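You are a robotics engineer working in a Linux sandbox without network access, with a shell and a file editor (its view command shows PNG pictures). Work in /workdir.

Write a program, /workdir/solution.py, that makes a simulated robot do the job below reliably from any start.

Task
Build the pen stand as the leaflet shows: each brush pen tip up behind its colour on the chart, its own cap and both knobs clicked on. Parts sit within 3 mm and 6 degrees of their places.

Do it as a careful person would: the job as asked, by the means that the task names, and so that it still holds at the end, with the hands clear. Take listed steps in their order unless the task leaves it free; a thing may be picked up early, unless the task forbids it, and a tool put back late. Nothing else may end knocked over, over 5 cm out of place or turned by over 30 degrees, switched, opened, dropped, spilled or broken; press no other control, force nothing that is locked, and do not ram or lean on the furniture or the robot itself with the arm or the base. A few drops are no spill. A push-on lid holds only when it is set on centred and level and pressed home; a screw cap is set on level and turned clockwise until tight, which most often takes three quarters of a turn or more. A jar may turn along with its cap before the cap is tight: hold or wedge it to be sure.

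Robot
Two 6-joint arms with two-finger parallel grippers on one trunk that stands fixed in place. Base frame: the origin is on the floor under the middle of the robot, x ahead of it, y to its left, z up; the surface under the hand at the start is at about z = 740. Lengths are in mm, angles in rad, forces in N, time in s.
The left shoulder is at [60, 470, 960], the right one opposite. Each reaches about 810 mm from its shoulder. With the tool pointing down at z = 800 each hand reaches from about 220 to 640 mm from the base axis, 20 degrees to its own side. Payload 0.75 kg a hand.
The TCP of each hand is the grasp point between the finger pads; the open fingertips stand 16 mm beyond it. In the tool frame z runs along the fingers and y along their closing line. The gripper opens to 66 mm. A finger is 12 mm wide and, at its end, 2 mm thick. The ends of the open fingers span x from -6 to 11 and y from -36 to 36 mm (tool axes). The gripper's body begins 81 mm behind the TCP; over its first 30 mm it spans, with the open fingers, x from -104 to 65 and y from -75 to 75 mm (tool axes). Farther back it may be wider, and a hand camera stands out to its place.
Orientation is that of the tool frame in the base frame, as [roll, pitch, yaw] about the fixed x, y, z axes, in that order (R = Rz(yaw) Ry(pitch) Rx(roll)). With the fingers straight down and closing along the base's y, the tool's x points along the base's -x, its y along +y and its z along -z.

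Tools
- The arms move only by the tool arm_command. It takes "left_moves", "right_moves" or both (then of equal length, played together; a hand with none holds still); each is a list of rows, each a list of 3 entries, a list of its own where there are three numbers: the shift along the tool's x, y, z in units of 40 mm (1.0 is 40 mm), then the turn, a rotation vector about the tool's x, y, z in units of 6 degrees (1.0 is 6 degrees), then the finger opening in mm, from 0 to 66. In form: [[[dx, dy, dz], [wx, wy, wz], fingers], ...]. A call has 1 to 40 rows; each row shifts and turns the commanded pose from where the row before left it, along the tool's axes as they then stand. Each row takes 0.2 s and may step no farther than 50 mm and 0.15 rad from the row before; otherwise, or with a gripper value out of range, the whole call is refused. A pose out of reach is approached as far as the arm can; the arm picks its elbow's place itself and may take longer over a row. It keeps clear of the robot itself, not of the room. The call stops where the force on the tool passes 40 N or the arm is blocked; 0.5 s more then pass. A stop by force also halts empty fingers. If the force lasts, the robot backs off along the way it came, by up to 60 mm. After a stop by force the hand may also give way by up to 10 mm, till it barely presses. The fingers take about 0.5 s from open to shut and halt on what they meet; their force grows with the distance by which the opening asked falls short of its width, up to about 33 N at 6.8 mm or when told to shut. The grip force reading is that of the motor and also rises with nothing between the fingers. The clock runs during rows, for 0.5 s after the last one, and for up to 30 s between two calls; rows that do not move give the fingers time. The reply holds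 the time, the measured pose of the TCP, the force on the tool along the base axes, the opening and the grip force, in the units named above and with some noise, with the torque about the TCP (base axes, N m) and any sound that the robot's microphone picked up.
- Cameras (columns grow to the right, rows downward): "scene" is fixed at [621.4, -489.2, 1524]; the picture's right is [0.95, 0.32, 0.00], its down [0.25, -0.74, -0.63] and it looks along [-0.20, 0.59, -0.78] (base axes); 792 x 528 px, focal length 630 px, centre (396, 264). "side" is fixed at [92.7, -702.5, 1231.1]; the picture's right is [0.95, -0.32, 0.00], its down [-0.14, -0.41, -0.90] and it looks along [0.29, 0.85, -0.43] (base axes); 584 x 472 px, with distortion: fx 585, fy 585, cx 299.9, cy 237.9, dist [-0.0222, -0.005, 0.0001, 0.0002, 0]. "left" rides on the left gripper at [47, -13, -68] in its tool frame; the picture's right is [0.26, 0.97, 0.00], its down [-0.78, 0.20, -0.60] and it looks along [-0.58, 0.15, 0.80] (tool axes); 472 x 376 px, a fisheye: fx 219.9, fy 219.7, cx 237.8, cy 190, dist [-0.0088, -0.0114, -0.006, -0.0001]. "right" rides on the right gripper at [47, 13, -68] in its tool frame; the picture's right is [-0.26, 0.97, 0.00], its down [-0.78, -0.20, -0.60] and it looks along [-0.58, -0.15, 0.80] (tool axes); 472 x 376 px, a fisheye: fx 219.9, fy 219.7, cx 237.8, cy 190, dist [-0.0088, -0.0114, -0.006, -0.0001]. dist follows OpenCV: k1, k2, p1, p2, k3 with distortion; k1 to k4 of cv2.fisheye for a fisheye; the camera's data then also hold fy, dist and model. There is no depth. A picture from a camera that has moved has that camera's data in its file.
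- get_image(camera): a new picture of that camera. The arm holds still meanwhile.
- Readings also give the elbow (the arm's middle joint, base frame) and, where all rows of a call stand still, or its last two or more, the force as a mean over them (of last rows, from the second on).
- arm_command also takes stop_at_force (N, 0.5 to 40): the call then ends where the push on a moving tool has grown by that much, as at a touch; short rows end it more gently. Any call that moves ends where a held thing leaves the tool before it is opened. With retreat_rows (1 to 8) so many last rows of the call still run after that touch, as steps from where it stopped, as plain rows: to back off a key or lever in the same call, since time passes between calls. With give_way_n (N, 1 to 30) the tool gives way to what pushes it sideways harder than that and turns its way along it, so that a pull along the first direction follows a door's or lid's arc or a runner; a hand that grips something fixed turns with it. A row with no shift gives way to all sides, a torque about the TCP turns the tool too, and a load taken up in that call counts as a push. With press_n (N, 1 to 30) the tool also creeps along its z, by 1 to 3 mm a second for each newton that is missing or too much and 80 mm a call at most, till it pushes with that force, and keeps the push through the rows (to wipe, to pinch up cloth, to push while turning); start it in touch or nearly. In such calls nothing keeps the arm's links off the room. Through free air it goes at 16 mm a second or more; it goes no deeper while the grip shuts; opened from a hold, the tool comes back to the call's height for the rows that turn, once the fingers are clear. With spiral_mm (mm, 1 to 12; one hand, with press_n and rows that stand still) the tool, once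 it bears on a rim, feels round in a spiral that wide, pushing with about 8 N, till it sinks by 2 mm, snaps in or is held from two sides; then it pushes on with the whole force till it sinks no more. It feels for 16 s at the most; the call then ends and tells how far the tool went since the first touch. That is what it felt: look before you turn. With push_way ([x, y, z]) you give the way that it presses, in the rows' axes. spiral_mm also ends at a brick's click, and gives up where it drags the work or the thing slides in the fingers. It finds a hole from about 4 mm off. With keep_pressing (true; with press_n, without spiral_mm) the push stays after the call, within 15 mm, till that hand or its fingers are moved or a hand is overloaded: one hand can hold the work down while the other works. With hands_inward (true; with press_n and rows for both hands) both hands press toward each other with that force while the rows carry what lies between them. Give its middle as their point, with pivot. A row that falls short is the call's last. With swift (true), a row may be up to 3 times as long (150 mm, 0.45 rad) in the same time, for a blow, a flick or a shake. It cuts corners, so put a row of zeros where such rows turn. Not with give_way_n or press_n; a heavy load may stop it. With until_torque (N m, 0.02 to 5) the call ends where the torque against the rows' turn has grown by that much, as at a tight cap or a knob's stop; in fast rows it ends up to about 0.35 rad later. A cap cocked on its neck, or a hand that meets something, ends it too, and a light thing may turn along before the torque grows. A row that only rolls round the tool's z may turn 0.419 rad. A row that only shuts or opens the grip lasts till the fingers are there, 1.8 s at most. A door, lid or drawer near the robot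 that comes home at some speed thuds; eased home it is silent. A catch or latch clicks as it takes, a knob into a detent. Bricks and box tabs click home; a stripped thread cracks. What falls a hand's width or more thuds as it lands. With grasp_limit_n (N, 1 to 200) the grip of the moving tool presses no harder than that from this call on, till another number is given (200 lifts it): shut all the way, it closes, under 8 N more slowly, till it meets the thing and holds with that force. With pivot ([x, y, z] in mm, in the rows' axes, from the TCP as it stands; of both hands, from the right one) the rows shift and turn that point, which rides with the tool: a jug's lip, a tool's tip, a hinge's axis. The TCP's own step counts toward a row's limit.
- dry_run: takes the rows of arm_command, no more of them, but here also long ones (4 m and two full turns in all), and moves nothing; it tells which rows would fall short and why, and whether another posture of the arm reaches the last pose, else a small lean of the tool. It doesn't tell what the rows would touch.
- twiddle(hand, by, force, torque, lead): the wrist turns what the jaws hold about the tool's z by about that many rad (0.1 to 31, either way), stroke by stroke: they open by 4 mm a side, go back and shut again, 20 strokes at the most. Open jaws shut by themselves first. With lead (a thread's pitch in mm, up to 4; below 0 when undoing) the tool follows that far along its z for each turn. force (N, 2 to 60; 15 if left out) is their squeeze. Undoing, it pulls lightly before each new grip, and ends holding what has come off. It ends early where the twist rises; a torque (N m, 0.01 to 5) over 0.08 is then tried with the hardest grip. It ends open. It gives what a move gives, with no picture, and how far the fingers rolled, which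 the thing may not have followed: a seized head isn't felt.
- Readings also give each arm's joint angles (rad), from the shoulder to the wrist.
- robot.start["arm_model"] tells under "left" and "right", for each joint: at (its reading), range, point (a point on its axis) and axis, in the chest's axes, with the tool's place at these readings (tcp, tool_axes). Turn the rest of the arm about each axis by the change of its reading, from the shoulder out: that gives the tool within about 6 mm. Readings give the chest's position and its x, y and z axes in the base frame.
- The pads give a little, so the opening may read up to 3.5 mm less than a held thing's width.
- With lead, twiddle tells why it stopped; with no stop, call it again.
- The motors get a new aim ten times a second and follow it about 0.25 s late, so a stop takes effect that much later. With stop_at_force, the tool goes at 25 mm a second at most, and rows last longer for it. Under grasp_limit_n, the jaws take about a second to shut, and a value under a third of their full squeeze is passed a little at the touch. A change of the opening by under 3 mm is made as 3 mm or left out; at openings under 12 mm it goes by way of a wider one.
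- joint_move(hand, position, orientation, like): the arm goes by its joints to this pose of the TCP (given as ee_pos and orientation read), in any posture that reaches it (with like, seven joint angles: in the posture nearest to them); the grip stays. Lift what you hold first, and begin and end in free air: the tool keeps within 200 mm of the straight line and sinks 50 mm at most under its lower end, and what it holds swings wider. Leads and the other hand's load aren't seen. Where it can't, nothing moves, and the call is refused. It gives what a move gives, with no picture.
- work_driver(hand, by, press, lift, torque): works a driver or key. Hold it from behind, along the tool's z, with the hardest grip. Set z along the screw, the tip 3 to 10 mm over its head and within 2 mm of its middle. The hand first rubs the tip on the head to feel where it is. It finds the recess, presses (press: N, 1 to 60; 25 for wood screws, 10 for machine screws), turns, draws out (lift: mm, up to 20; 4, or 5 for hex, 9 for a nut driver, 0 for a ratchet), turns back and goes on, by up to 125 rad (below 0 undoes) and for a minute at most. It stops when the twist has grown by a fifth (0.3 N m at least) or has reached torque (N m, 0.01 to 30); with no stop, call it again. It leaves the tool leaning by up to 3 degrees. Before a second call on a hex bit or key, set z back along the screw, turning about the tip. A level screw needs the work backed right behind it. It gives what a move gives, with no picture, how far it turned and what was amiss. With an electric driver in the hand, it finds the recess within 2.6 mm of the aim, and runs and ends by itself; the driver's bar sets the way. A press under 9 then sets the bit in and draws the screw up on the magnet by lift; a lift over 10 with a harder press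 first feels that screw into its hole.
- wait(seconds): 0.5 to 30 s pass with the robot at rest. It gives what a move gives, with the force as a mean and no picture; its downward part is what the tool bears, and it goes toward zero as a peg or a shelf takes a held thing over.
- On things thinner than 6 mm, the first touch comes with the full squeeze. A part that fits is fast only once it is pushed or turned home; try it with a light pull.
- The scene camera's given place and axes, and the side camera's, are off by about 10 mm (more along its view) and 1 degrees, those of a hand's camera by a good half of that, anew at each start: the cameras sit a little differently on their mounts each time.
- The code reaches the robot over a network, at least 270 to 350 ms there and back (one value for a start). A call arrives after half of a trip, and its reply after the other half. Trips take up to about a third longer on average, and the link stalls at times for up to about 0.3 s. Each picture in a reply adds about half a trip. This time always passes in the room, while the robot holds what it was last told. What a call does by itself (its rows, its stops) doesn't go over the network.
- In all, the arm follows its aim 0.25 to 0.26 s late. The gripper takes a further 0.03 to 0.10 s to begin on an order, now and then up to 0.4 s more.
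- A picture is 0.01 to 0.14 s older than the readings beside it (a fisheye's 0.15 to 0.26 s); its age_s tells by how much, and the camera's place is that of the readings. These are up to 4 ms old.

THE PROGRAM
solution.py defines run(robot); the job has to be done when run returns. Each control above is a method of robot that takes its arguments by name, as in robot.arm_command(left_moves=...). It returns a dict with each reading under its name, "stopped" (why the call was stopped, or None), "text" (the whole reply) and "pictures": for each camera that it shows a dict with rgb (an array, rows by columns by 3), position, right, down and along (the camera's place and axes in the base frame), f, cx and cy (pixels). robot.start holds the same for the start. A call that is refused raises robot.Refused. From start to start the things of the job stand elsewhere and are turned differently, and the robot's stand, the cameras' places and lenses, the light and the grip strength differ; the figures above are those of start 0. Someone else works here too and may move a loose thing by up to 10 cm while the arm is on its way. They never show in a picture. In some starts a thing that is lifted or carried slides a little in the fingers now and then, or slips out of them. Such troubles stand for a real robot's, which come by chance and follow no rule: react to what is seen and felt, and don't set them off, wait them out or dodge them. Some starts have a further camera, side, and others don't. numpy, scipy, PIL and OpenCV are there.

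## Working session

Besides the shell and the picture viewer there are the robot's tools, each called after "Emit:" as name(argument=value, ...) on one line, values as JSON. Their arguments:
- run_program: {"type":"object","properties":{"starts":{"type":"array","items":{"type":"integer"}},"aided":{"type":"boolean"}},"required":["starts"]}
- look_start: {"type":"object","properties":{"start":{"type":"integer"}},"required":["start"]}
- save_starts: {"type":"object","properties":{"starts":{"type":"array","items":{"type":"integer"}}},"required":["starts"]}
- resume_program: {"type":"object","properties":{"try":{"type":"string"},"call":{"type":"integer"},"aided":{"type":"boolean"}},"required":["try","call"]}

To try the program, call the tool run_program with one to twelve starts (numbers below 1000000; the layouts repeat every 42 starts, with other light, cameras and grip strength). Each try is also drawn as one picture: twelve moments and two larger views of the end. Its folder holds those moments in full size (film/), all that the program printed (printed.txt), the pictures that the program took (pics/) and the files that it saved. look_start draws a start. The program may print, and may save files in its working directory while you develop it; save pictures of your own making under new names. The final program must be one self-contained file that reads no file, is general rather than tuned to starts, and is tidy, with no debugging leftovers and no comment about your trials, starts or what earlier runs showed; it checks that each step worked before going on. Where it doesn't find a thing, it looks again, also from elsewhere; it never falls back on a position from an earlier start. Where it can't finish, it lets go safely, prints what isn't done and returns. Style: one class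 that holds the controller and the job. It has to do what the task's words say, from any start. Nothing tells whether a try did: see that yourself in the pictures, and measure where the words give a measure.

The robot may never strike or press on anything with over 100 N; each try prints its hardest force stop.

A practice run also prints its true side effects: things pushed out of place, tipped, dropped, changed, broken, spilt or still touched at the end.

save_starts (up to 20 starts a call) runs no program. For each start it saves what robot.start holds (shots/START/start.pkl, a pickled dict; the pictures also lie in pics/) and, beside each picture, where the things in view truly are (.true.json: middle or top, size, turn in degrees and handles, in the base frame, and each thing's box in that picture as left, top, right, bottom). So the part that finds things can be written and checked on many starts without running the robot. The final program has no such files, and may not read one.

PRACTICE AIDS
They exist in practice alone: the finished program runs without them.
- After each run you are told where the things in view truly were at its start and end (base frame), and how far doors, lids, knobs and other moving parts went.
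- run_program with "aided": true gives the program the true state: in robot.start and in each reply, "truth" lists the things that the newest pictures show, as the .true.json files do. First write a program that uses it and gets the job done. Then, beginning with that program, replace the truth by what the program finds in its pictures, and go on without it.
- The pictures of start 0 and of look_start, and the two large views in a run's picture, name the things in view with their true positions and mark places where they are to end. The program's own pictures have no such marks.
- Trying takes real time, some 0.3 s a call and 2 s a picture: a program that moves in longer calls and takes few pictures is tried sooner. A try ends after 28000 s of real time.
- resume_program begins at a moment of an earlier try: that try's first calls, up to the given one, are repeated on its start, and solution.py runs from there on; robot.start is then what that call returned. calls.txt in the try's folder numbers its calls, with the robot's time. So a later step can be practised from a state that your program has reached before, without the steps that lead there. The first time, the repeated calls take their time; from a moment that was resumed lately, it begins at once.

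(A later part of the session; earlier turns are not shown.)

```bash
cd /workdir && cat src/c_pictures.py src/d_filter.py
```

```text
# ---------------------------------------------------------------- pictures

def project(view, points):
    """Pixels of points given in the axes of a fisheye camera."""
    lens = view.lens
    x, y, z = np.moveaxis(points, -1, 0)
    radius = np.hypot(x, y) + 1e-9
    angle = np.minimum(np.arctan2(radius, z), 1.35)
    scale = angle * np.polyval([*lens["dist"][::-1], 1], angle * angle) / radius
    return np.stack([lens["cx"] + lens["f"] * x * scale,
                     lens["cy"] + lens["fy"] * y * scale], -1)


def framed(view, pixels):
    """Which pixels lie well within the picture and its circle."""
    height, width = view.rgb.shape[:2]
    u, v = pixels[..., 0], pixels[..., 1]
    return ((u > 4) & (u < width - 5) & (v > 4) & (v < height - 5)
            & (np.hypot(u - view.lens["cx"], v - view.lens["cy"]) < 225))


def sample(image, pixels, how=cv2.INTER_LINEAR):
    pixels = np.float32(pixels)
    return cv2.remap(image, pixels[..., 0], pixels[..., 1], how)


def imaged(view, edges, pose):
    """Edge samples in the picture: pixels, outward normals, and how pixels follow a motion."""
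    pixels = project(view, apply(pose, edges.points))
    slopes = np.stack([project(view, apply(pose, edges.points + step)) - pixels
                       for step in 0.01 * np.eye(3)], -1) / 0.01
    along = unit(np.einsum("nij,nj->ni", slopes, edges.tangents))
    normals = along[:, ::-1] * (1, -1)
    normals *= np.sign(np.einsum("ni,nij,nj->n", normals, slopes, edges.outward))[:, None]
    return pixels, normals, np.concatenate([slopes, np.cross(edges.points[:, None], slopes)], 2)


def edge_offsets(view, pixels, normals, materials, reach):
    """How far out each edge truly lies, and how strong it is there."""
    steps = np.arange(-reach - 1, reach + 1.1, 0.5)
    across = pixels[:, None] + normals[:, None] * steps[:, None]
    along = (normals[:, ::-1] * (1, -1))[:, None]
    colours = sum(sample(view.rgb, across + d * along, cv2.INTER_CUBIC) for d in (-0.8, 0, 0.8))
    change = (colours[:, :-2] - colours[:, 2:]) / 3
    drop = np.einsum("nsc,nc->ns", change, [TINT[material] for material in materials])
    either = ~np.isin(materials, BY_TINT_ALONE)
    drop[either] = np.maximum(drop, 0.3 * norm(change, axis=2))[either]
    before, here, after = drop[:, :-2], drop[:, 1:-1], drop[:, 2:]
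    steps = steps[2:-2]
    peaks = here * ((here >= before) & (here >= after))
    best = np.arange(len(pixels)), np.argmax(peaks * np.exp(-(steps / reach) ** 2), 1)
    bend = np.minimum(before[best] - 2 * here[best] + after[best], -1e-6)
    between_steps = np.clip((before[best] - after[best]) / (2 * bend), -1, 1)
    return steps[best[1]] + 0.5 * between_steps, peaks[best]


def slope_map(view, material, blur):
    """The way in which a material's tint drops at each pixel, about 1 long at an edge."""
    if (material, blur) not in view.maps:
        level = cv2.GaussianBlur(view.rgb @ np.float32(TINT[material]), (0, 0), blur)
        slope = -np.dstack([cv2.Sobel(level, -1, 1, 0), cv2.Sobel(level, -1, 0, 1)]) / 8
        view.maps[material, blur] = slope / (norm(slope, axis=2, keepdims=True) + 12 / blur)
    return view.maps[material, blur]


RANDOM = np.random.default_rng(0)


def rough_fit(view, edges, pose, cov):
    """The likely motion that lays the edges on the picture, by ever narrower random search."""
    pixels, normals, slopes = imaged(view, edges, pose)
    root = np.linalg.cholesky(cov)
    _, sizes, ways = np.linalg.svd((slopes @ root).reshape(-1, 6), full_matrices=False)
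    sizes /= np.sqrt(len(pixels))
    if sizes[0] < 1.2:
        return np.zeros(6)
    root = root @ ways.T
    chosen = np.linspace(0, len(pixels) - 1, min(len(pixels), 110)).astype(int)
    count = int(np.clip(150 * np.prod(np.maximum(sizes / 1.5, 1)), 400, 15000))
    guesses = 1.3 * RANDOM.standard_normal((count, 6))
    for blur, scatter in ((2.5, 2.5), (2.5, 1.5), (1.2, 0.8), (1.2, 0.0)):
        steps = guesses @ root.T
        turns = Rotation.from_rotvec(steps[:, 3:]).as_matrix()
        moved = edges.points[chosen] @ turns.transpose(0, 2, 1) + steps[:, None, :3]
        at = project(view, np.float32(apply(pose, moved)))
        score = -0.006 * (guesses ** 2).sum(1)
        for material in set(edges.materials[chosen]):
            mine = edges.materials[chosen] == material
            found, shade = ((sample(slope_map(view, tint, blur), at[:, mine])
                             * normals[chosen[mine]]).sum(2) for tint in (material, "dark"))
            if material not in BY_TINT_ALONE:
                found = np.maximum(found, 0.6 * abs(shade))
            score += found.sum(1) / len(chosen)
        best = guesses[np.argsort(-score)[:12]]
        noise = np.minimum(0.5, scatter / sizes) * RANDOM.standard_normal((40, 12, 6))
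        guesses = np.r_[best, (best + noise).reshape(-1, 6)]
    return root @ best[0]


# Besides its motion, the fit of a thing allows for a small slip of the picture and for bloom.
SLIP_AND_BLOOM = np.diag(1 / np.array([0.15, 0.15, 0.35]) ** 2)
EDGE_NOISE = 0.5


def design_matrix(normals, slopes):
    return np.c_[np.einsum("ni,nij->nj", normals, slopes), normals, np.ones(len(normals))]


def information(design, weights):
    """What edges of these weights tell about the motion alone."""
    data = design.T @ (design * weights[:, None]) / EDGE_NOISE ** 2
    return data[:6, :6] - data[:6, 6:] @ inv(data[6:, 6:] + SLIP_AND_BLOOM) @ data[6:, :6]


def fine_fit(view, edges, pose, cov, step):
    """Refines a motion. Also gives its information matrix and the share of edges found."""
    prior = block_diag(inv(cov), SLIP_AND_BLOOM) * EDGE_NOISE ** 2
    for reach in (4, 3, 2, 2):
        pixels, normals, slopes = imaged(view, edges, pose @ motion(step))
        offsets, strength = edge_offsets(view, pixels, normals, edges.materials, reach)
        design, change = design_matrix(normals, slopes), np.zeros(9)
        for scale in (reach / 2, reach / 3, reach / 4):
            weights = (np.clip((strength - 3) / 10, 0, 1)
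                       / (1 + ((offsets - design @ change) / scale) ** 2))
            change = np.linalg.solve(design.T @ (design * weights[:, None]) + prior,
                                     design.T @ (weights * offsets) - prior[:, :6] @ step)
        step = step + change[:6]
    change[6:] = np.clip(change[6:], -0.8, 0.8)
    found = (strength > 4) & (abs(offsets - design @ change) < 0.9)
    sides = sample(view.rgb, pixels[:, None] + normals[:, None] * np.array([[-2], [2]]))
    burnt = ~found & (sides[..., :2].min((1, 2)) > 235)
    share = np.average(found, weights=edges.worth * (1 - 0.9 * burnt))
    return step, information(design, weights), share


def within(values, low, high, fringe):
    """1 from low to high, fading to 0 over a fringe."""
    return np.clip(1 + np.minimum(values - low, high - values) / fringe, 0, 1)


def likeness(view, material):
    """How much each pixel looks like a material, from 0 to 1."""
    if material not in view.maps:
        red, green, blue = rgb = np.moveaxis(view.rgb / view.cast, 2, 0)
        value = rgb.max(0)
        saturation = (value - rgb.min(0)) / (value + 15)
        if material == "cream":
            like = np.minimum((red + green) / 2 / np.percentile(value, 95), 1)
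        elif material == "black":
            like = within(value / view.brightness, 0, 0.55, 0.25) * within(saturation, 0, 0.15, 0.1)
        else:
            hue = np.degrees(np.arctan2(0.866 * (green - blue), red - (green + blue) / 2))
            plain, burnt = (within((hue - low + 90) % 360 - 90, 0, high - low, 7)
                            * within(saturation, palest, fullest, 0.1)
                            for low, high, palest, fullest in HUES[material])
            like = np.where(view.rgb.max(2) > 243, 0.8 * burnt, plain)
        view.maps[material] = np.float32(like)
    return view.maps[material]


# ---------------------------------------------------------------- the robot and its job

JOINT_ERROR = radians([1.2, 0.6, 0.6, 3.0, 2.0, 3.0])
MOUNT_ERROR = spread((4.5, 4.5, 8), 0.6)
WOBBLE = spread(0.5, 0.15)
MODEL_ERROR = spread(0.06, 0.05)

# The part of the table that is searched.
CELL = 3.0
GRID = np.stack(np.meshgrid(np.arange(180, 820, CELL), np.arange(-560, 520, CELL), 0.0,
                            indexing="ij"), -1)[:, :, 0]


class PenStand:
    """The controller of both arms, and the job."""

    def __init__(self, robot):
        self.robot = robot
        self.cov = np.zeros((0, 0))
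        self.nodes = []
        self.arms = {hand: self.new_arm(hand) for hand in HANDS}
        self.foot = self.new_node("foot", FOOT)
        self.pillars = [self.new_node("pillar", PILLAR) for _ in PILLAR_X]
        self.deck = self.new_node("deck", DECK)
        self.knobs = [self.new_node("knob", KNOB) for _ in PILLAR_X]
        self.chart = self.new_node("chart", CHART)
        self.pens = [self.new_node(colour + " pen", PEN[colour]) for colour in COLOURS]
        self.caps = [self.new_node(colour + " cap", CAP[colour]) for colour in COLOURS]
        self.parts = [node for node in self.nodes if node.shape]
        self.furniture = [(solid(block(150, 900, -900, 900, TABLE, TABLE + 75), pitch=300),
                           np.eye(4))]
        self.lenses = {hand: robot.start["pictures"][hand] for hand in HANDS}
        self.reading, self.clicked = robot.start, False
        self.adopt(robot.start)

    # ------------------------------------------------------------ what is where

    def new_node(self, name, shape=None, parent=None, local=None, error=np.zeros(6)):
        """Adds six states to the filter: the pose of a thing in its parent's frame."""
        node = Record(name=name, shape=shape, parent=parent, local=local,
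                      at=slice(len(self.cov), len(self.cov) + 6))
        self.cov = block_diag(self.cov, np.diag(error ** 2))
        self.nodes.append(node)
        return node

    def new_arm(self, hand):
        start, picture = self.robot.start, self.robot.start["pictures"][hand]
        axes = np.array([picture[way] for way in ("right", "down", "along")]).T
        camera = frame(Rotation.from_matrix(axes).as_matrix(), picture["position"])
        q = self.read_joints(start, hand)
        mount = inv(forward(hand, q)) @ camera
        joints = self.new_node("joints", error=JOINT_ERROR)
        tool = self.new_node("tool", None, hand, np.eye(4), WOBBLE)
        return Record(
            q=q, width=OPEN, opening=OPEN, offsets=np.zeros(6), joints=joints,
            tool=tool, camera=self.new_node("camera", None, tool, mount, MOUNT_ERROR),
            aim=q - play(hand, q).mean(0), more_play=np.zeros((2, 6)), holds=None, grip=None)

    @staticmethod
    def read_joints(reading, hand):
        """The six joint angles, steadied by the finer reading of the tool's pose."""
        axes = Rotation.from_euler("xyz", reading[hand + "_orientation"]).as_matrix()
        read = frame(axes, reading[hand + "_ee_pos"])
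        q = np.delete(reading[hand + "_joint angles"], 2)
        slopes, stiffness = jacobian(hand, q), np.diag(1 / spread(0.1, 0.03) ** 2)
        return q + np.linalg.solve(slopes.T @ stiffness @ slopes + np.eye(6) / 0.001 ** 2,
                                   slopes.T @ stiffness @ between(forward(hand, q), read))

    def adopt(self, reading):
        for hand, arm in self.arms.items():
            arm.width = reading[hand + "_gripper_width"]
            self.suppose(hand, self.read_joints(reading, hand))

    def suppose(self, hand, q):
        """Takes an arm to stand at these readings. Its wobble fades as it moves."""
        arm = self.arms[hand]
        moved, arm.q = abs(q - arm.q).max(), q
        if moved > 0.0015:
            kept, at = 0.9 * np.exp(-moved / 0.6), arm.tool.at
            arm.tool.local = motion(kept * between(np.eye(4), arm.tool.local))
            self.cov[at] *= kept
            self.cov[:, at] *= kept
            self.loosen(arm.tool, np.sqrt(1 - kept ** 2) * WOBBLE)

    def pose(self, node):
        if node.parent is None:
            return node.local
        if node.parent in HANDS:
            arm = self.arms[node.parent]
            return forward(node.parent, arm.q + arm.offsets) @ node.local
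        return self.pose(node.parent) @ node.local

    def sensitivity(self, node):
        """How a node's pose follows the states of the filter."""
        rows = np.zeros((6, len(self.cov)))
        if node.parent in HANDS:
            arm = self.arms[node.parent]
            rows[:, arm.joints.at] = jacobian(node.parent, arm.q + arm.offsets)
        elif node.parent:
            rows = adjoint(inv(node.local)) @ self.sensitivity(node.parent)
        rows[:, node.at] += np.eye(6)
        return rows

    def relation(self, base, node):
        """A node's pose in another's frame, and how that follows the states."""
        pose = inv(self.pose(base)) @ self.pose(node)
        return pose, self.sensitivity(node) - adjoint(inv(pose)) @ self.sensitivity(base)

    def loosen(self, node, error):
        self.cov[node.at, node.at] += np.diag(error ** 2)

    def assume(self, node, parent, local, error):
        """Forgets what was known of a node and starts from a new guess."""
        node.parent, node.local = parent, local
        self.cov[node.at] = self.cov[:, node.at] = 0
        self.loosen(node, error)

    def correct(self, change):
        for arm in self.arms.values():
            arm.offsets = arm.offsets + change[arm.joints.at]
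        for node in self.nodes:
            if node.local is not None:
                node.local = node.local @ motion(change[node.at])

    def narrow(self, rows, told):
        """Lessens the uncertainty by the information that a picture told about a pose."""
        shared = rows @ self.cov
        cov = shared @ rows.T + np.diag(MODEL_ERROR ** 2)
        self.cov = self.cov - shared.T @ np.linalg.solve(np.eye(6) + told @ cov, told) @ shared
        self.cov = (self.cov + self.cov.T) / 2

    def belief(self):
        return (self.cov.copy(), [(node.parent, node.local) for node in self.nodes],
                [(arm.offsets, arm.q) for arm in self.arms.values()])

    def believe(self, belief):
        self.cov = belief[0].copy()
        for node, (parent, local) in zip(self.nodes, belief[1]):
            node.parent, node.local = parent, local
        for arm, (offsets, q) in zip(self.arms.values(), belief[2]):
            arm.offsets, arm.q = offsets, q

    def solids(self, but=(), seen_by=None):
        """The hands and all known parts as (solid, pose) pairs."""
        things = [(arm.tool, gripper(round(arm.width + 1.4 * bool(arm.holds)), hand != seen_by))
                  for hand, arm in self.arms.items()]
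        things += [(part, part.shape.solid) for part in self.parts if part.local is not None]
        return [(body, self.pose(node)) for node, body in things if node not in but]

    # ------------------------------------------------------------ seeing

    def take_view(self, hand):
        picture = self.robot.get_image(camera=hand)["pictures"][hand]
        return self.new_view(hand, picture, self.reading)

    def new_view(self, hand, picture, reading):
        rgb = cv2.GaussianBlur(np.float32(picture["rgb"]), (0, 0), 0.6)
        return Record(hand=hand, rgb=rgb, lens=picture, reading=reading, maps={},
                      pose=self.pose(self.arms[hand].camera))

    def prepare(self, view):
        """Readies a view for a search: where hands do not block it, and the table's colour."""
        self.adopt(view.reading)
        view.pose = self.pose(self.arms[view.hand].camera)
        height, width = view.rgb.shape[:2]
        pixels = np.dstack(np.meshgrid(np.arange(0, width, 4), np.arange(0, height, 4))) + 1.5
        flat = (pixels - (view.lens["cx"], view.lens["cy"])) / view.lens["f"]
        angle = norm(flat, axis=2, keepdims=True)
        rays = np.dstack([unit(flat) * np.sin(angle), np.cos(angle)]).reshape(-1, 3)
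        hands = gather(self.solids(self.parts, view.hand))
        blocked = hidden(view.pose[:3, 3], apply(view.pose, 400 * rays), hands)
        free = np.float32(framed(view, pixels) & ~blocked.reshape(angle.shape[:2]))
        free = cv2.erode(free, np.ones((3, 3)))
        downward = (rays @ view.pose[2, :3] < -0.7).reshape(free.shape)
        table = np.median(view.rgb[1::4, 1::4][(free > 0) & downward], axis=0)
        view.brightness, view.cast = table.mean(), table / table.mean()
        view.free, view.maps = cv2.resize(free, (width, height)), {}

    def outline(self, view, node, pose):
        """The edges of a node, at a pose in the camera's frame, that the picture can show."""
        eye = inv(pose)[:3, 3]
        arm = self.arms[view.hand]
        groups = node.shape.edges(eye) if node.shape else finger_edges(arm.width)
        if not groups:
            return None
        points, tangents, outward = (np.vstack([g[k] for g in groups]) for k in range(3))
        materials = np.concatenate([[g[3]] * len(g[0]) for g in groups])
        aside = np.cross(tangents, points - eye)
        keep = framed(view, project(view, apply(pose, points)))
        keep &= norm(aside, axis=1) > 0.15 * norm(points - eye, axis=1)
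        aside = unit(aside) * np.sign((aside * outward).sum(1, keepdims=True))
        aside *= 2.2 * norm(points - eye, axis=1, keepdims=True) / view.lens["f"]
        if node.shape and node.shape.round:
            keep &= ~hidden(eye, points + aside, gather([(node.shape.solid, np.eye(4))]))
        others, world = gather(self.solids([node], view.hand)), self.pose(arm.camera) @ pose
        for side in (aside, -aside):
            keep[keep] &= ~hidden(apply(world, eye), apply(world, (points + side)[keep]), others)
        if keep.sum() < 10:
            return None
        return Record(points=points[keep], tangents=tangents[keep], outward=outward[keep],
                      materials=materials[keep], worth=1 - 0.8 * (materials[keep] == "white"))

    def match(self, view, node, enough=0.55):
        """Fits a node to a picture and, if it fits, learns from that.

        Gives the share of its edges that were found, or None if it is out of sight.
        """
        camera, before = self.arms[view.hand].camera, self.belief()
        for last in (False, True):
            pose, rows = self.relation(camera, node)
            cov = rows @ self.cov @ rows.T + np.diag(MODEL_ERROR ** 2)
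            edges, fits = self.outline(view, node, pose), []
            guesses = [rough_fit(view, edges, pose, cov) if edges and not last else np.zeros(6)]
            if node in (self.foot, self.deck) and cov[0, 0] > 4 ** 2 and not last:
                # A row of holes also fits when it is one hole off.
                guesses += [guesses[0] + (pitch, 0, 0, 0, 0, 0) for pitch in (-32, 32)]
            for step in guesses:
                if step.any():
                    edges = self.outline(view, node, pose @ motion(step))
                if edges:
                    fits.append(fine_fit(view, edges, pose, cov, step))
            if not fits:
                self.believe(before)
                return None
            step, told, share = max(fits, key=lambda fit: fit[2])
            pull = np.linalg.solve(cov, step)
            if share < enough or step @ pull > 40:
                self.believe(before)
                return min(share, enough - 0.01)
            self.correct(self.cov @ rows.T @ pull)
            if (abs(step) < spread(3, 1.5)).all():
                break
        self.narrow(rows, told)
        return share
```

```bash
cd /workdir && cat src/e_motion.py src/f_find.py
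```

```text
    # ------------------------------------------------------------ moving

    def order(self, hand, aims, pace=35.0, **options):
        """Leads the motors' aim through joint angles. Gives why it stopped, if it did."""
        arm = self.arms[hand]
        rows, trail = [], [arm.aim]
        for aim in aims:
            for q in subdivided(hand, trail[-1], aim, pace):
                step = between(forward(hand, trail[-1]), forward(hand, q))
                rows.append([list(step[:3] / 40), list(np.degrees(step[3:]) / 6), arm.opening])
                trail.append(q)
        for first in range(0, len(rows), 40):
            self.reading = self.robot.arm_command(**{hand + "_moves": rows[first:first + 40]},
                                                  **options)
            self.adopt(self.reading)
            self.clicked |= "click" in self.reading["text"]
            if self.reading["stopped"] or "press_n" in options:
                arm.aim = arm.q
                return self.reading["stopped"]
        arm.aim = trail[-1]
        return None

    def follow(self, hand, path, pace=35.0, learn=False):
        """Goes through true joint angles, aiming past each by what sag and friction take."""
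        arm = self.arms[hand]
        q, aims, way = arm.q, [], np.zeros(6)
        for goal in path:
            change, q = goal - arm.offsets - q, goal - arm.offsets
            way = np.where(abs(change) > 0.0005, np.sign(change), way)
            ahead, back = play(hand, q) + arm.more_play
            aims.append(q - np.select([way > 0, way < 0], [ahead, back], (ahead + back) / 2))
        stopped = self.order(hand, aims + aims[-1:], pace)
        if stopped:
            raise Trouble(f"the {hand} hand was {stopped}")
        if learn:
            gains = np.where([way > 0, way < 0], 0.45, 0.2) * abs(way)
            arm.more_play += gains * np.clip(arm.q - q, -0.015, 0.015)
        else:
            arm.more_play *= 0.8 if pace > 20 else 1

    def posture(self, hand):
        return self.arms[hand].q + self.arms[hand].offsets

    def glide(self, hand, goal, pace=10.0, learn=True):
        """Takes the tool straight to a pose."""
        tool = self.arms[hand].tool
        start, path = self.pose(tool), [self.posture(hand)]
        step = between(start, goal)
        count = int(max(abs(step / spread(pace, 3)))) + 1
        for k in range(1, count + 1):
            path.append(approach(hand, path[-1], start @ motion(step * k / count) @ inv(tool.local)))
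        self.follow(hand, path[1:], 1.3 * pace + 8, learn)

    def steer(self, hand, node, goal, tolerance):
        """Brings the tool, or what it holds, to a pose. Gives whether it is within a tolerance."""
        for _ in range(5):
            if (abs(between(goal, self.pose(node))) < tolerance).all():
                return True
            self.glide(hand, goal @ self.relation(node, self.arms[hand].tool)[0], 6)
        return (abs(between(goal, self.pose(node))) < 2 * tolerance).all()

    def push(self, hand, force):
        """Presses straight down on what the tool touches, by aiming the soft joints past it."""
        arm, q = self.arms[hand], self.posture(hand)
        torques = jacobian(hand, q)[:3].T @ forward(hand, q)[2, :3] * -force
        ahead, back = play(hand, q) + arm.more_play
        slack = arm.q - (ahead + back) / 2
        full = slack + torques / STIFFNESS + np.tanh(torques / 500) * (back - ahead) / 2
        self.order(hand, [*np.linspace(slack, full, 7), full, full])
        self.relax(hand)

    def relax(self, hand):
        """Aims the motors at where the arm is, so that it presses on nothing."""
        arm = self.arms[hand]
        self.order(hand, [arm.q - (play(hand, arm.q) + arm.more_play).mean(0)] * 2)

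    def set_fingers(self, hand, opening):
        arm = self.arms[hand]
        arm.opening = float(opening)
        self.order(hand, [arm.aim] * 3)

    def surroundings(self, hand, but=()):
        """All that a hand and its load must keep off."""
        arm = self.arms[hand]
        return gather(self.solids(but=[arm.tool, arm.holds, *but]) + self.furniture)

    def moving_solid(self, hand):
        arm = self.arms[hand]
        load = [(arm.holds.shape.solid, arm.holds.local)] if arm.holds else []
        return gather([(gripper(round(max(arm.width, arm.opening))), np.eye(4))] + load)

    def raised(self, hand, q, height):
        """A posture with the tool higher up, and drawn in where the reach ends."""
        tool = shift(z=height) @ forward(hand, q)
        wrist = apply(tool, (0, 0, -WRIST_TO_TCP)) - shoulder(hand)
        flat = np.hypot(*wrist[:2])
        room = np.sqrt(max((REACH - 10) ** 2 - wrist[2] ** 2, 0))
        higher = inverse(hand, shift(*wrist[:2] * min(room / flat - 1, 0)) @ tool)
        if higher is None or abs(higher - q).max() > 1:
            return q - (0, height / 500, 0, 0, 0, 0)
        return higher

    def route(self, hand, goal):
        """A way through joint angles that keeps off everything, or None."""
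        start, body, scene = self.posture(hand), self.moving_solid(hand), self.surroundings(hand)
        ends = [forward(hand, q) for q in (start, goal)]
        near = [clearance(body, end, scene) - 1.5 for end in ends]

        @lru_cache(maxsize=None)
        def free(a, b):
            for q in subdivided(hand, np.array(a), np.array(b), 18):
                tool = forward(hand, q)
                needed = min(18, *(gap + 0.1 * norm(tool[:3, 3] - end[:3, 3])
                                   for gap, end in zip(near, ends)))
                if clearance(body, tool, scene) < needed:
                    return False
            return True

        heights = sorted(product((0, 40, 90, 160, 240), repeat=2), key=sum)
        for detour, (first, second) in product(([], [rest_posture(hand)]), heights):
            path = [start, self.raised(hand, start, first), *detour,
                    self.raised(hand, goal, second), goal]
            if all(free(tuple(a), tuple(b)) for a, b in zip(path, path[1:])):
                return [q for last, q in zip(path, path[1:]) if abs(q - last).max() > 1e-4]
        return None

    def travel(self, hand, goal):
        """Goes to a posture through free air, after the other hand has made way if need be."""
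        path = self.route(hand, goal)
        if path is None and abs(self.posture(OTHER[hand]) - rest_posture(OTHER[hand])).max() > 0.1:
            aside = self.route(OTHER[hand], rest_posture(OTHER[hand]))
            if aside:
                self.follow(OTHER[hand], aside)
                path = self.route(hand, goal)
        if path is None:
            raise Trouble(f"no free way for the {hand} hand")
        if path:
            self.follow(hand, path)

    def rise(self, hand, least):
        """Lifts a hand by at least so much, and till it and its load are above the racks."""
        tool = self.pose(self.arms[hand].tool)
        lowest = apply(tool, self.moving_solid(hand).cloud)[:, 2].min()
        self.glide(hand, shift(z=max(least, TABLE + 45 - lowest)) @ tool, learn=False)

    def rest(self, hand):
        if abs(self.posture(hand) - rest_posture(hand)).max() > 0.1:
            self.travel(hand, rest_posture(hand))

    # ------------------------------------------------------------ choosing where to look from

    def gaze(self, hand, point, heading, lean, roll, reach):
        """The tool's pose that has a point this far off, in the free part of the picture."""
        ahead = apply(self.arms[hand].camera.local, reach * unit(np.array([0, -0.4, 1])))
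        return shift(*point) @ pointing(heading, lean, roll) @ shift(*-ahead)

    def vantage(self, hand, point, nodes, doubt, reaches, rolls=(0,), keep_off=()):
        """The posture from which a picture of these nodes leaves the least doubt, or None."""
        arm, belief, start = self.arms[hand], self.belief(), self.posture(hand)
        body = self.moving_solid(hand)
        scene = gather([(self.surroundings(hand), np.eye(4)), *keep_off])
        view = Record(hand=hand, lens=self.lenses[hand], rgb=self.lenses[hand]["rgb"])
        toward = np.degrees(np.arctan2(*(point - shoulder(hand))[1::-1]))
        best, least = None, np.inf
        for swing, lean, roll in product(range(-90, 91, 30), (10, 30, 48, 64), rolls):
            for reach in reaches:
                tool = self.gaze(hand, point, toward + swing, lean, roll, reach)
                q = inverse(hand, tool)
                if (q is not None and apply(tool, body.cloud)[:, 2].min() > TABLE + 55
                        and clearance(body, tool, scene) > 22):
                    break
            else:
                continue
            self.suppose(hand, q - arm.offsets)
            for node in nodes:
                pose, rows = self.relation(arm.camera, node)
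                edges = self.outline(view, node, pose)
                if edges:
                    design = design_matrix(*imaged(view, edges, pose)[1:])
                    self.narrow(rows, information(design, 0.5 * edges.worth))
            cost = doubt() + 0.08 * abs(q - start).max()
            self.believe(belief)
            if cost < least:
                best, least = q, cost
        return best

    # ------------------------------------------------------------ finding things

    def overview(self, hand, x, y, reach=270):
        """A picture from high above a place on the table."""
        point = np.array([x, y, TABLE])
        heading = np.degrees(np.arctan2(*(point - shoulder(hand))[1::-1])) / 2
        for lean in range(0, 60, 8):
            q = inverse(hand, self.gaze(hand, point, heading, lean, 0, reach), REACH - 25)
            if q is not None:
                self.travel(hand, q)
                return self.take_view(hand)
        raise Trouble(f"the {hand} hand cannot look there")

    def evidence(self, views, material, height):
        """Over a grid on the table: how much the views show a material at this height."""
        total, count = np.zeros((2, *GRID.shape[:2]), np.float32)
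        for view in views:
            if ("grid", height) not in view.maps:
                pixels = project(view, np.float32(apply(inv(view.pose), GRID + (0, 0, height))))
                view.maps["grid", height] = pixels, sample(view.free, pixels)
            pixels, free = view.maps["grid", height]
            total += sample(likeness(view, material), pixels) * free
            count += free
        return total / (count + 0.3)

    def candidates(self, shape, views, count):
        """Resting poses in which a shape agrees with the colours in the views, best first."""
        levels, found = {}, []
        for rest in shape.rests:
            upright = shape.round and rest[2, 2] > 0.9
            yaws = [0] if upright else radians(np.arange(0, 360, 10 if shape.round else 3))
            scores = np.zeros((len(yaws), *GRID.shape[:2]), np.float32)
            for score, yaw in zip(scores, yaws):
                for material, weight, points in shape.spots:
                    for x, y, z in apply(turn("z", yaw) @ rest, points):
                        level = material, TABLE + 6 * max(round(z / 6), 0)
                        if level not in levels:
                            levels[level] = np.pad(self.evidence(views, *level), 60)
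                        i, j = 60 + round(x / CELL), 60 + round(y / CELL)
                        score += (weight / len(points)
                                  * levels[level][i:i + len(score), j:j + score.shape[1]])
            best = scores.max(0)
            peaks = np.argwhere((best == cv2.dilate(best, np.ones((7, 7)))) & (best > 0.08))
            found += [(best[i, j], shift(*GRID[i, j, :2], TABLE)
                       @ turn("z", yaws[scores[:, i, j].argmax()]) @ rest) for i, j in peaks]
        return sorted(found, key=lambda pair: -pair[0])[:count]

    def rematch(self, view, node, enough=0.55):
        """Fits a node to an earlier picture."""
        self.adopt(view.reading)
        share = self.match(view, node, enough)
        view.pose = self.pose(self.arms[view.hand].camera)
        return share

    def survey(self):
        """Pictures of the whole table."""
        views = []
        for hand in sorted(HANDS, key=lambda hand: abs(self.pose(self.arms[hand].tool)[1, 3])):
            self.rest(OTHER[hand])
            for x, y in ((620, 100), (470, 70), (310, 90), (310, 320), (470, 330), (620, 330)):
                views.append(self.overview(hand, x, -SIDE[hand] * y))
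        return views

    def fit_fingers(self, hand, views):
        """Places a camera by its own fingers, in the mean of its pictures, where glare fades."""
        view = self.new_view(hand, self.lenses[hand], self.reading)
        view.rgb = np.mean([view.rgb] + [v.rgb for v in views if v.hand == hand], 0)
        for enough in (0.95, 0.9, 0.85, 0.8, 0.7):
            if (self.match(view, self.arms[hand].tool, enough) or 0) >= enough:
                return

    def find_foot(self, views):
        """Looks for the foot picture by picture, as these do not agree before calibration."""
        results = []
        for view in views:
            self.prepare(view)
            before = self.belief()
            for (_, pose), flip in product(self.candidates(FOOT, [view], 2), (0, 1)):
                guess = pose @ turn("z", flip * np.pi) @ shift(y=-2 * ROW_Y * flip)
                self.assume(self.foot, None, guess, spread((14, 14, 0.5), (0.2, 0.2, 3)))
                share = self.match(view, self.foot, 0.85) or 0
                pose, _ = self.relation(self.arms[view.hand].camera, self.foot)
                edges = self.outline(view, self.foot, pose)
                if share >= 0.85 and edges and len(edges.points) > 200:
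                    results.append((share, self.belief()))
                self.believe(before)
            if results and max(share for share, _ in results) > 0.97:
                break
        if results:
            self.believe(max(results, key=lambda result: result[0])[1])
        self.adopt(self.reading)
        return bool(results)

    def calibrate(self):
        """Surveys the table, and learns the robot's errors from its fingers and from the foot."""
        views = self.survey()
        for hand in HANDS:
            self.fit_fingers(hand, views)
        unknown = self.cov.copy()
        if not self.find_foot(views[7:8] + views[1:2] + views):
            for hand, x, y in product(HANDS, (400, 540), (-100, 30, 160)):
                self.rest(OTHER[hand])
                if self.find_foot([self.overview(hand, x, y, 240)]):
                    break
            else:
                raise Trouble("the foot is not to be seen")
        for view in sorted(views, key=lambda view: norm((view.pose - self.foot.local)[:3, 3])):
            self.rematch(view, self.foot, 0.95)
        self.adopt(self.reading)
        close = []
        for hand in (views[-1].hand, views[0].hand):
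            at = self.arms[hand].joints.at
            self.rest(OTHER[hand])
            for reach in (240, 200, 170, 170):
                q = self.vantage(hand, self.pose(self.foot)[:3, 3], [self.foot],
                                 lambda: np.linalg.slogdet(self.cov[at, at])[1],
                                 (reach, reach + 60), rolls=(-70, 0, 70))
                if q is not None:
                    self.travel(hand, q)
                    close.append(self.take_view(hand))
                    self.match(close[-1], self.foot, 0.8)
        # A second pass, starting near the answer, is free of the first one's rough guesses.
        self.cov = unknown
        self.loosen(self.foot, spread((20, 20, 0.5), (0.2, 0.2, 4)))
        for view in close + views:
            self.rematch(view, self.foot, 0.8)
        for view in views:
            self.prepare(view)
        self.adopt(self.reading)
        return views

    def find(self, part, views):
        """Searches pictures for a part that lies or stands somewhere. Gives whether it is there."""
        part.parent = part.local = None
        others = gather(self.solids())
        results = []
        for score, pose in self.candidates(part.shape, views, 14):
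            middle = apply(pose, part.shape.solid.cloud.mean(0))
            if distance(middle[None], others)[0] < 2 or len(results) == 5:
                continue
            before = self.belief()
            self.assume(part, None, pose, resting_error(part.shape, pose, 3, 4))
            shares = []
            for view in sorted(views, key=lambda view: norm(view.pose[:3, 3] - middle)):
                share = self.rematch(view, part, 0.6) if len(shares) < 4 else None
                shares += [] if share is None else [share]
            agreement = sum(sorted(shares)[-3:]) / (min(len(shares), 3) + 0.2)
            results.append((agreement + score, agreement, score, self.belief()))
            self.believe(before)
        self.results = results
        results = [result for result in results if result[1] > 0.55]
        if results:
            self.believe(max(results, key=lambda result: result[0])[-1])
        self.adopt(self.reading)
        return bool(results)
```

```bash
cd /workdir && cat src/g_plan.py src/h_work.py src/i_job.py
```

```text
    # ------------------------------------------------------------ planning

    def station(self, shape, pose, entry=0.0, tilts=(0,)):
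        """A place for a part, with the turns about its axis that leave it as it is."""
        turns = range(0, 360, 15 if shape.round else 180 if shape is DECK else 360)
        return Record(pose=pose, on_foot=inv(self.pose(self.foot)) @ pose, entry=entry, holds={},
                      turns=list(product([turn("z", radians(angle)) for angle in turns], tilts)))

    @staticmethod
    def holds(station, hand, grip):
        """The ways for a hand to have a grip on a part at a station, the handiest first."""
        if (hand, grip) not in station.holds:
            found = station.holds[hand, grip] = []
            for spin, tilt in station.turns:
                tool = station.pose @ spin @ grip.pose
                if tilt:
                    pivot = frame(station.pose[:3, :3], apply(tool, (0, 0, 10)))
                    tool = pivot @ turn("x", radians(tilt)) @ inv(pivot) @ tool
                q = inverse(hand, tool, REACH + grip.slack) if tool[2, 2] < 0.1 else None
                if q is not None:
                    span = norm(apply(tool, (0, 0, -WRIST_TO_TCP)) - shoulder(hand))
                    cost = (np.exp((span - REACH) / 15) + np.exp((0.4 - q[4]) / 0.15)
                            + np.exp((q[4] - 2.1) / 0.1) + 0.1 * (q[3] ** 2 + q[5] ** 2)
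                            + (1 + tool[2, 2]) + tilt ** 2 / 40)
                    found.append(Record(hand=hand, grip=grip, station=station, spin=spin,
                                        tool=tool, q=q, cost=cost, gape=None,
                                        on_part=inv(station.pose) @ tool))
            found.sort(key=lambda hold: hold.cost)
        return station.holds[hand, grip]

    @staticmethod
    def backed_off(tool, way):
        """The tool's pose on its way from a hold: back along its fingers and upward."""
        return shift(*way * unit((0, 0, 0.6) - tool[:3, 2])) @ tool

    def check_room(self, hold, scene):
        """Chooses how wide the fingers open for a hold, and adds what tightness costs."""
        grip, entry = hold.grip, hold.station.entry
        tools = [hold.tool, self.backed_off(hold.tool, 15), self.backed_off(hold.tool, 55),
                 shift(z=entry / 2 + 8) @ hold.tool, shift(z=entry + 25) @ hold.tool]
        hold.gape, cost = 0, np.inf
        postures = [inverse(hold.hand, tool, REACH + 4 + grip.slack) for tool in tools]
        if all(q is not None and abs(q - hold.q).max() < 1.2 for q in postures):
            body = gather([(gripper(grip.width + 8, fingers=False), np.eye(4))])
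            room = min(clearance(body, tool, scene) for tool in tools)
            for gape in (16, 10, 6) if room > 4 - grip.slack else ():
                fingers = gather([(gripper(grip.width + gape, False), np.eye(4))])
                gap = min(clearance(fingers, tool, scene) for tool in tools)
                price = 6 / gape + np.exp((8 - room) / 4) + 1.5 * np.exp(-gap / 1.2)
                if gap > -1 - grip.slack and price < cost:
                    hold.gape, cost = gape, price
        hold.cost += cost

    def best_hold(self, station, hand, grip, scene, limit):
        best = None
        for hold in self.holds(station, hand, grip):
            if hold.gape is None and hold.cost < limit:
                self.check_room(hold, scene)
            if hold.cost < limit:
                best, limit = hold, hold.cost
        return best

    def best_leg(self, stations, options, scene):
        """The hand and grip that best serve at all these stations: their cost, and the holds."""
        bounds = [(grip.cost + sum(min((hold.cost for hold in self.holds(station, hand, grip)),
                                       default=np.inf) for station in stations), hand, grip)
                  for hand, grip in options]
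        best, limit = [], 40.0
        for bound, hand, grip in sorted(bounds, key=lambda entry: entry[0]):
            holds, cost = [], grip.cost
            for station in stations if bound < limit else ():
                hold = self.best_hold(station, hand, grip, scene, limit - cost)
                if not hold:
                    break
                holds, cost = holds + [hold], cost + hold.cost
            if len(holds) == len(stations):
                best, limit = holds, cost
        return (limit if best else np.inf), best

    def stopovers(self, part, scene):
        """Places between the arms where a part can wait for another grip."""
        shape, foot = part.shape, self.pose(self.foot)
        if shape is PILLAR:
            return [self.station(shape, foot @ shift(x, ROW_Y, -HOLE_DEPTH), HOLE_DEPTH)
                    for x in PEN_X[1::2]]
        if not shape.round:
            return []
        spots = np.array(list(product(foot[0, 3] + np.arange(-220, -50, 12),
                                      foot[1, 3] + np.arange(-270, 100, 12), [TABLE + 4])))
        rests = [turn("z", yaw) @ shift(-68, 0, 7) @ LYING for yaw in radians((-50, 0, 50))]
        stations = []
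        for rest in rests if part in self.pens else [np.eye(4)]:
            body = apply(rest, shape.solid.cloud)[::9] * (1, 1, 0)
            room = np.min([np.minimum(distance(spots + at, scene), 30) for at in body], 0)
            room[spots[:, 0] + body[:, 0].min() < foot[0, 3] - 235] = 0
            worth = room - 0.1 * np.hypot(spots[:, 0] - 200, 1.5 * spots[:, 1])
            for _ in range(2 if part in self.pens else 3):
                if (room > 12).any():
                    spot = spots[np.argmax(np.where(room > 12, worth, -np.inf))]
                    stations.append(self.station(shape, shift(*spot[:2], TABLE) @ rest))
                    room[norm(spots - spot, axis=1) < 60] = 0
        return stations

    def obstacles(self, part):
        tools = [arm.tool for arm in self.arms.values()]
        return gather(self.solids(but=[part, *tools]) + self.furniture)

    def plan(self, part, goal):
        """The next hold on a part's way to a goal: to take it or, if it is held, to put it."""
        scene, anyhow = self.obstacles(part), list(product(HANDS, part.shape.grips))
        hand = self.holder(part)
        if hand:
            width = self.arms[hand].grip.width
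            start, options = [], [(hand, Record(pose=inv(part.local), width=width, cost=0, slack=3))]
        else:
            tilts = (0, -4, 4, -8, 8, -13, 13, -18, 18) if part is self.chart else (0,)
            start, options = [self.station(part.shape, self.pose(part), 12, tilts)], anyhow
        least, best = self.best_leg(start + [goal], options, scene)
        for stop in self.stopovers(part, scene) if least > 14 else ():
            cost, holds = self.best_leg(start + [stop], options, scene)
            if cost + 4 < least:
                cost += 4 + min(self.best_leg([stop, goal], anyhow, scene)[0], 50)
                if cost < least:
                    least, best = cost, holds
        if not best:
            raise Trouble(f"no grip takes the {part.name} to its place")
        return best[0]

    # ------------------------------------------------------------ taking and putting

    def look(self, hand, *nodes):
        """Learns from a new picture. Gives for each node if it is there, or None if unseen."""
        view = self.take_view(hand)
        shares = [self.match(view, node) for node in nodes]
        return [None if share is None else bool(share >= 0.55) for share in shares]

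    def holder(self, part):
        return next((hand for hand, arm in self.arms.items() if arm.holds is part), None)

    def travel_to(self, hand, tool):
        q = inverse(hand, tool, REACH + 8)
        if q is None:
            raise Trouble(f"the {hand} arm does not reach there")
        self.travel(hand, q)

    def take(self, part, hold):
        hand, arm, width = hold.hand, self.arms[hold.hand], hold.grip.width

        def tool(way):
            return self.backed_off(self.pose(part) @ hold.on_part, way)

        arm.opening = min(width + 30, OPEN)
        self.travel_to(hand, tool(55))
        self.loosen(part, resting_error(part.shape, self.pose(part), 1, 1) * 0.7)
        seen = self.look(hand, part)
        arm.opening = width + hold.gape
        if seen != [False]:
            self.glide(hand, tool(22), 12)
            seen += self.look(hand, part)
        if False in seen or True not in seen:
            raise Lost(part)
        if not self.steer(hand, arm.tool, tool(0), spread((1.8, 1.5, 1.5), 2)):
            raise Trouble(f"the {hand} hand does not get to the {part.name}")
        self.set_fingers(hand, 0)
        held = inv(self.pose(arm.tool)) @ self.pose(part) @ hold.spin
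        off = between(inv(hold.grip.pose), held) * (1, 0, 1, 0, 1, 0)
        self.assume(part, arm.tool, inv(hold.grip.pose) @ motion(off), np.zeros(6))
        arm.holds, arm.grip = part, hold.grip
        self.check_grip(hand)
        self.allow_slip(hand, 1.0, sideways=0.4)
        self.rise(hand, hold.station.entry + 8)
        self.track(hand)

    def check_grip(self, hand):
        arm = self.arms[hand]
        if not max(arm.grip.width - 4.5, 0.7) < arm.width < arm.grip.width + 3:
            raise Lost(arm.holds)

    def allow_slip(self, hand, mm, sideways=0.05):
        """Admits that a held part may have slid or pivoted between the finger pads."""
        part = self.arms[hand].holds
        carry = adjoint(inv(part.local) @ shift(2.5, 0, 8))
        error = spread((mm, sideways, mm), (2 * sideways, 1.8 * mm, 2 * sideways))
        carry[5] *= not part.shape.round
        self.cov[part.at, part.at] += carry @ np.diag(error ** 2) @ carry.T

    def track(self, hand, *landmarks, eye=None):
        """Measures anew how a part sits in a hand and, by the landmarks, where the foot is."""
        part = self.arms[hand].holds
        self.check_grip(hand)
        view = self.take_view(eye or hand)
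        shares = [self.match(view, node, 0.65) for node in landmarks]
        if shares and shares[0] is not None and max(share or 0 for share in shares) < 0.45:
            raise Lost(self.foot)
        before, fits = self.belief(), []
        for mm in (0.4, 2, 7):
            self.allow_slip(hand, mm)
            share = self.match(view, part, 0.6) or 0
            if share >= 0.6:
                fits.append((share - 0.015 * mm, self.belief()))
            self.believe(before)
            if share > 0.9:
                break
        if fits:
            self.believe(max(fits, key=lambda fit: fit[0])[1])
        elif eye is None:
            self.allow_slip(hand, 2)
        self.note('track', view, part, landmarks, [round(float(f[0]), 2) for f in fits])

    def doubt(self, part):
        """How unsure it is, in mm, where the end of a held part is over the foot."""
        _, rows = self.relation(self.foot, part)
        lever = 0 if part.shape.round else 100
        weights = np.square([1, 1, 0.5, 25, 25 + lever / 3, lever])
        return np.sqrt(np.diag(rows @ self.cov @ rows.T) @ weights)

    def landmarks(self):
        return [node for node in (self.foot, self.deck) if self.foot in (node, node.parent)]

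    def watch(self, part, hold):
        """Has the other hand's camera measure a held part over its place."""
        other = OTHER[hold.hand]
        self.arms[other].opening = OPEN
        point = apply(hold.station.pose, (0, 0, hold.station.entry + 15))
        q = self.vantage(other, point, [part, *self.landmarks()], lambda: 3 * self.doubt(part),
                         (150, 200, 270, 350), keep_off=[(self.moving_solid(hold.hand), hold.tool)])
        if q is not None and self.route(other, q):
            self.travel(other, q)
            self.track(hold.hand, *self.landmarks(), eye=other)

    def put(self, part, hold):
        """Sets a held part into a station and lets go of it."""
        hand, arm, entry = hold.hand, self.arms[hold.hand], hold.station.entry

        def place(height):
            return shift(z=height) @ self.pose(self.foot) @ hold.station.on_foot @ hold.spin

        def height():
            return (self.pose(part) - place(0))[2, 3]

        self.loosen(self.foot, spread((0.4, 0.4, 0), (0, 0, 0.1)))
        self.travel_to(hand, place(entry + 25) @ inv(part.local))
        self.track(hand, *self.landmarks())
        if abs(between(hold.grip.pose, inv(part.local)) / spread(4, 6)).max() > 1:
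            raise Trouble(f"the {part.name} slid in the fingers")
        self.glide(hand, place(entry + 10) @ inv(part.local))
        self.track(hand, *self.landmarks())
        if entry and self.doubt(part) > 1.0:
            self.watch(part, hold)
        tolerance = spread((0.8, 0.8, 2), (0.9, 0.9, 3 if part.shape.round else 0.35))
        if entry:
            self.steer(hand, part, place(entry + 4), tolerance)
        self.note('above', part, place(entry + 4))
        self.clicked = False
        self.glide(hand, place(max(entry - 8, -1)) @ inv(part.local), 4, learn=False)
        self.note('down', part, place(0))
        for _ in range(4 if entry else 0):
            if height() < part.shape.snap + 1.5:
                break
            level = height()
            if height() < entry - 3.5 and not self.on_rim(part, level):
                self.glide(hand, place(max(level - 25, -1.5)) @ inv(part.local), 5, learn=False)
                self.note('down', part, place(0))
            if height() > level - 2.5:
                self.feel_in(hand)
                self.note('felt', part, place(0))
        self.relax(hand)
        if entry:
            self.track(hand, *self.landmarks())
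            self.note('in', part, place(0))
            if height() > part.shape.snap + 4:
                raise Trouble(f"the {part.name} does not go in")
        self.release(hand, hold.gape)

    def on_rim(self, part, height):
        return False

    def feel_in(self, hand):
        """Searches round a rim under light pressure till the held part sinks in."""
        arm = self.arms[hand]
        down = -self.pose(arm.tool)[2, :3]
        self.order(hand, [arm.aim] * 2, press_n=9, spiral_mm=3, push_way=list(down))
        self.loosen(self.foot, spread((0.6, 0.6, 0), (0, 0, 0.2)))
        self.track(hand, *self.landmarks())

    def release(self, hand, gape):
        arm = self.arms[hand]
        part, pose = arm.holds, self.pose(arm.holds)
        self.set_fingers(hand, arm.grip.width + gape)
        arm.holds = None
        self.assume(part, None, pose, resting_error(part.shape, pose, 2, 3))
        self.glide(hand, self.backed_off(self.pose(arm.tool), 55), learn=False)

    def nudge(self, part):
        """Presses on top of a part with shut fingertips, harder each time, till it clicks."""
        station = self.station(part.shape, self.pose(part))
        _, holds = self.best_leg([station], product(HANDS, part.shape.nudges), self.obstacles(part))
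        if not holds:
            raise Trouble(f"no finger reaches the top of the {part.name}")
        hand, arm = holds[0].hand, self.arms[holds[0].hand]

        def tool(height):
            return shift(z=height) @ self.pose(part) @ holds[0].on_part

        arm.opening = 0.0
        self.travel_to(hand, tool(22))
        self.look(hand, *self.landmarks(), part)
        self.steer(hand, arm.tool, tool(5), spread(1.3, 3))
        self.glide(hand, tool(-2), 4, learn=False)
        for force in (14, 22, 30):
            if not self.clicked:
                self.push(hand, force)
                self.note('push', force, self.clicked, between(tool(0), self.pose(arm.tool))[:3])
        self.rise(hand, 30)
        self.loosen(self.foot, spread((1, 1, 0), (0, 0, 0.3)))
        return hand

    # ------------------------------------------------------------ the job

    def furnish(self):
        """Marks the racks, the leaflet's easel and the ground beside the kit as taken."""
        found = [part for part in self.parts if part.local is not None]
        self.furniture = [(part.shape.rack, part.local) for part in found
                          if part.shape.rack and part.local[2, 3] > TABLE + 2.5
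                          and (part not in self.pens or part.local[2, 3] > TABLE + 13)]
        x, y = self.foot.local[:2, 3]
        cloud = np.vstack([apply(part.local, part.shape.solid.cloud) for part in found])
        right, left = cloud[:, 1].min() - 35, cloud[:, 1].max() + 35
        beside = cloud[(cloud[:, 0] > x + 140) & (cloud[:, 1] < y - 150), 1]
        edge = beside.max(initial=y - 330) + 20
        easel = (oblong(x + 160, x + 400, edge, y + 280, 0), oblong(x + 315, x + 400, edge, y + 280, 270))
        zones = solid(easel, block(x - 260, x + 400, left, 900, 0, 35),
                      block(x - 30, x + 400, left + 40, 900, 0, 115),
                      block(x - 260, x + 400, -900, right, 0, 40),
                      block(x + 40, x + 400, -900, right, 0, 60), pitch=20)
        self.furniture.append((zones, shift(z=TABLE)))
        knobs = [knob.local[:3, 3] for knob in self.knobs if knob in found and knob.local[2, 3] > TABLE + 10]
        if len(knobs) == 2:
            dx, dy, _ = (knobs[0] - knobs[1]) * np.sign(knobs[0][1] - knobs[1][1])
            self.furniture.append((KNOB_RACK, shift(*np.mean(knobs, 0)) @ turn("z", -np.arctan2(dx, dy))))
        caps = np.array([cap.local[:2, 3] for cap in self.caps
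                         if cap in found and cap.local[2, 2] > 0.9 and cap.local[2, 3] > TABLE + 5])
        if len(caps) > 1:
            caps = caps[np.argsort(caps[:, 1])]
            way, span = unit(caps[-1] - caps[0]), round(norm(caps[-1] - caps[0]) / 40)
            for k in range(span - 6, 7):
                self.furniture.append((PEG, shift(*caps[0] + 40 * k * way, TABLE)
                                       @ turn("z", -np.arctan2(*way))))

    def look_around(self, x, y):
        """Close pictures of a place on the table, from the nearer hand."""
        hand = "left" if y > 0 else "right"
        self.arms[hand].opening = OPEN
        views = [self.overview(hand, x + dx, y + dy, 215) for dx, dy in ((-30, -45), (30, 0), (-30, 45))]
        for view in views:
            self.prepare(view)
        self.adopt(self.reading)
        return views

    def locate(self, part, places):
        """Finds a part: around some likely places first, then all over the table."""
        for x, y in places:
            if self.find(part, self.look_around(x, y)):
                return
        views = self.survey()
        for view in views:
            self.prepare(view)
        if not self.find(part, views):
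            raise Trouble(f"the {part.name} is not to be seen")

    def explore(self):
        views = self.calibrate()
        parts = [self.deck, self.chart, *self.pens, *self.pillars, *self.knobs, *self.caps]
        missing = [part for part in parts if not self.find(part, views)]
        self.note('missing', [p.name for p in missing])
        for part in missing:
            self.locate(part, [pose[:2, 3] for _, pose in self.candidates(part.shape, views, 3)])
        self.furnish()

    def recover(self, trouble):
        """Gets the hands clear after a step went wrong, and finds again what was lost."""
        lost = trouble.part if isinstance(trouble, Lost) else None
        last = self.pose(lost) if lost else None
        for hand, arm in self.arms.items():
            if arm.holds and arm.holds is lost:
                self.set_fingers(hand, arm.grip.width + 10)
                arm.holds = None
            tool = self.pose(arm.tool)
            if clearance(self.moving_solid(hand), tool, self.surroundings(hand)) < 15:
                self.rise(hand, arm.holds.shape.entry + 20 if arm.holds else 40)
        if lost is self.foot:
            raise Trouble("foot moved")
        if lost:
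            lost.parent = lost.local = None
            self.locate(lost, [last[:2, 3]])

    def seated(self, part, place, hand):
        """Checks by sight that a part sits at its place on the foot."""
        self.assume(part, self.foot, place, spread((0.6, 0.6, 2.5), (0.8, 0.8, 0 if part.shape.round else 0.2)))
        seen = self.look(hand, *self.landmarks()[:1], part)[-1]
        off = between(place, part.local)
        self.note('seated', part.name, seen, off[:3], np.degrees(off[3:]), self.clicked)
        return seen

    def install(self, part, place):
        """Takes a part to its place on the foot, over stopovers and mishaps."""
        for _ in range(10):
            try:
                entering = place @ CHART_ENTRY if part is self.chart else place
                goal = self.station(part.shape, self.pose(self.foot) @ entering, part.shape.entry)
                hold = self.plan(part, goal)
                self.note('plan', part, hold, hold.station is goal)
                if not self.holder(part):
                    self.take(part, hold)
                    continue
                self.put(part, hold)
                if hold.station is not goal:
                    continue
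                place = place @ hold.spin
                if self.seated(part, place, hold.hand) is False:
                    raise Lost(part)
                if part.shape.snap and not self.clicked:
                    self.seated(part, place, self.nudge(part))
                return
            except Trouble as trouble:
                self.note('TROUBLE', trouble)
                self.recover(trouble)
        raise Trouble(f"the {part.name} is not in its place")

    def steps(self):
        """The parts and their places on the foot, in the order of the leaflet."""
        ends = sorted(PILLAR_X, key=lambda x: x * self.foot.local[1, 0])
        pillars, knobs = (sorted(pair, key=lambda part: part.local[1, 3])
                          for pair in (self.pillars, self.knobs))
        return ([(pillar, shift(x, ROW_Y, -HOLE_DEPTH)) for pillar, x in zip(pillars, ends)][::-1]
                + [(self.deck, shift(0, ROW_Y, DECK_Z))]
                + [(knob, shift(x, ROW_Y, DECK_Z + DECK_THICKNESS)) for knob, x in zip(knobs, ends)][::-1]
                + [(self.chart, shift(0, SLOT_Y, -HOLE_DEPTH))]
                + [(pen, shift(x, ROW_Y, -HOLE_DEPTH)) for pen, x in zip(self.pens, PEN_X)]
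                + [(cap, shift(x, ROW_Y, 112 - HOLE_DEPTH)) for cap, x in zip(self.caps, PEN_X)])

    def build(self):
        self.explore()
        for part, place in self.steps():
            self.install(part, place)
        for hand in HANDS:
            self.rest(hand)
```

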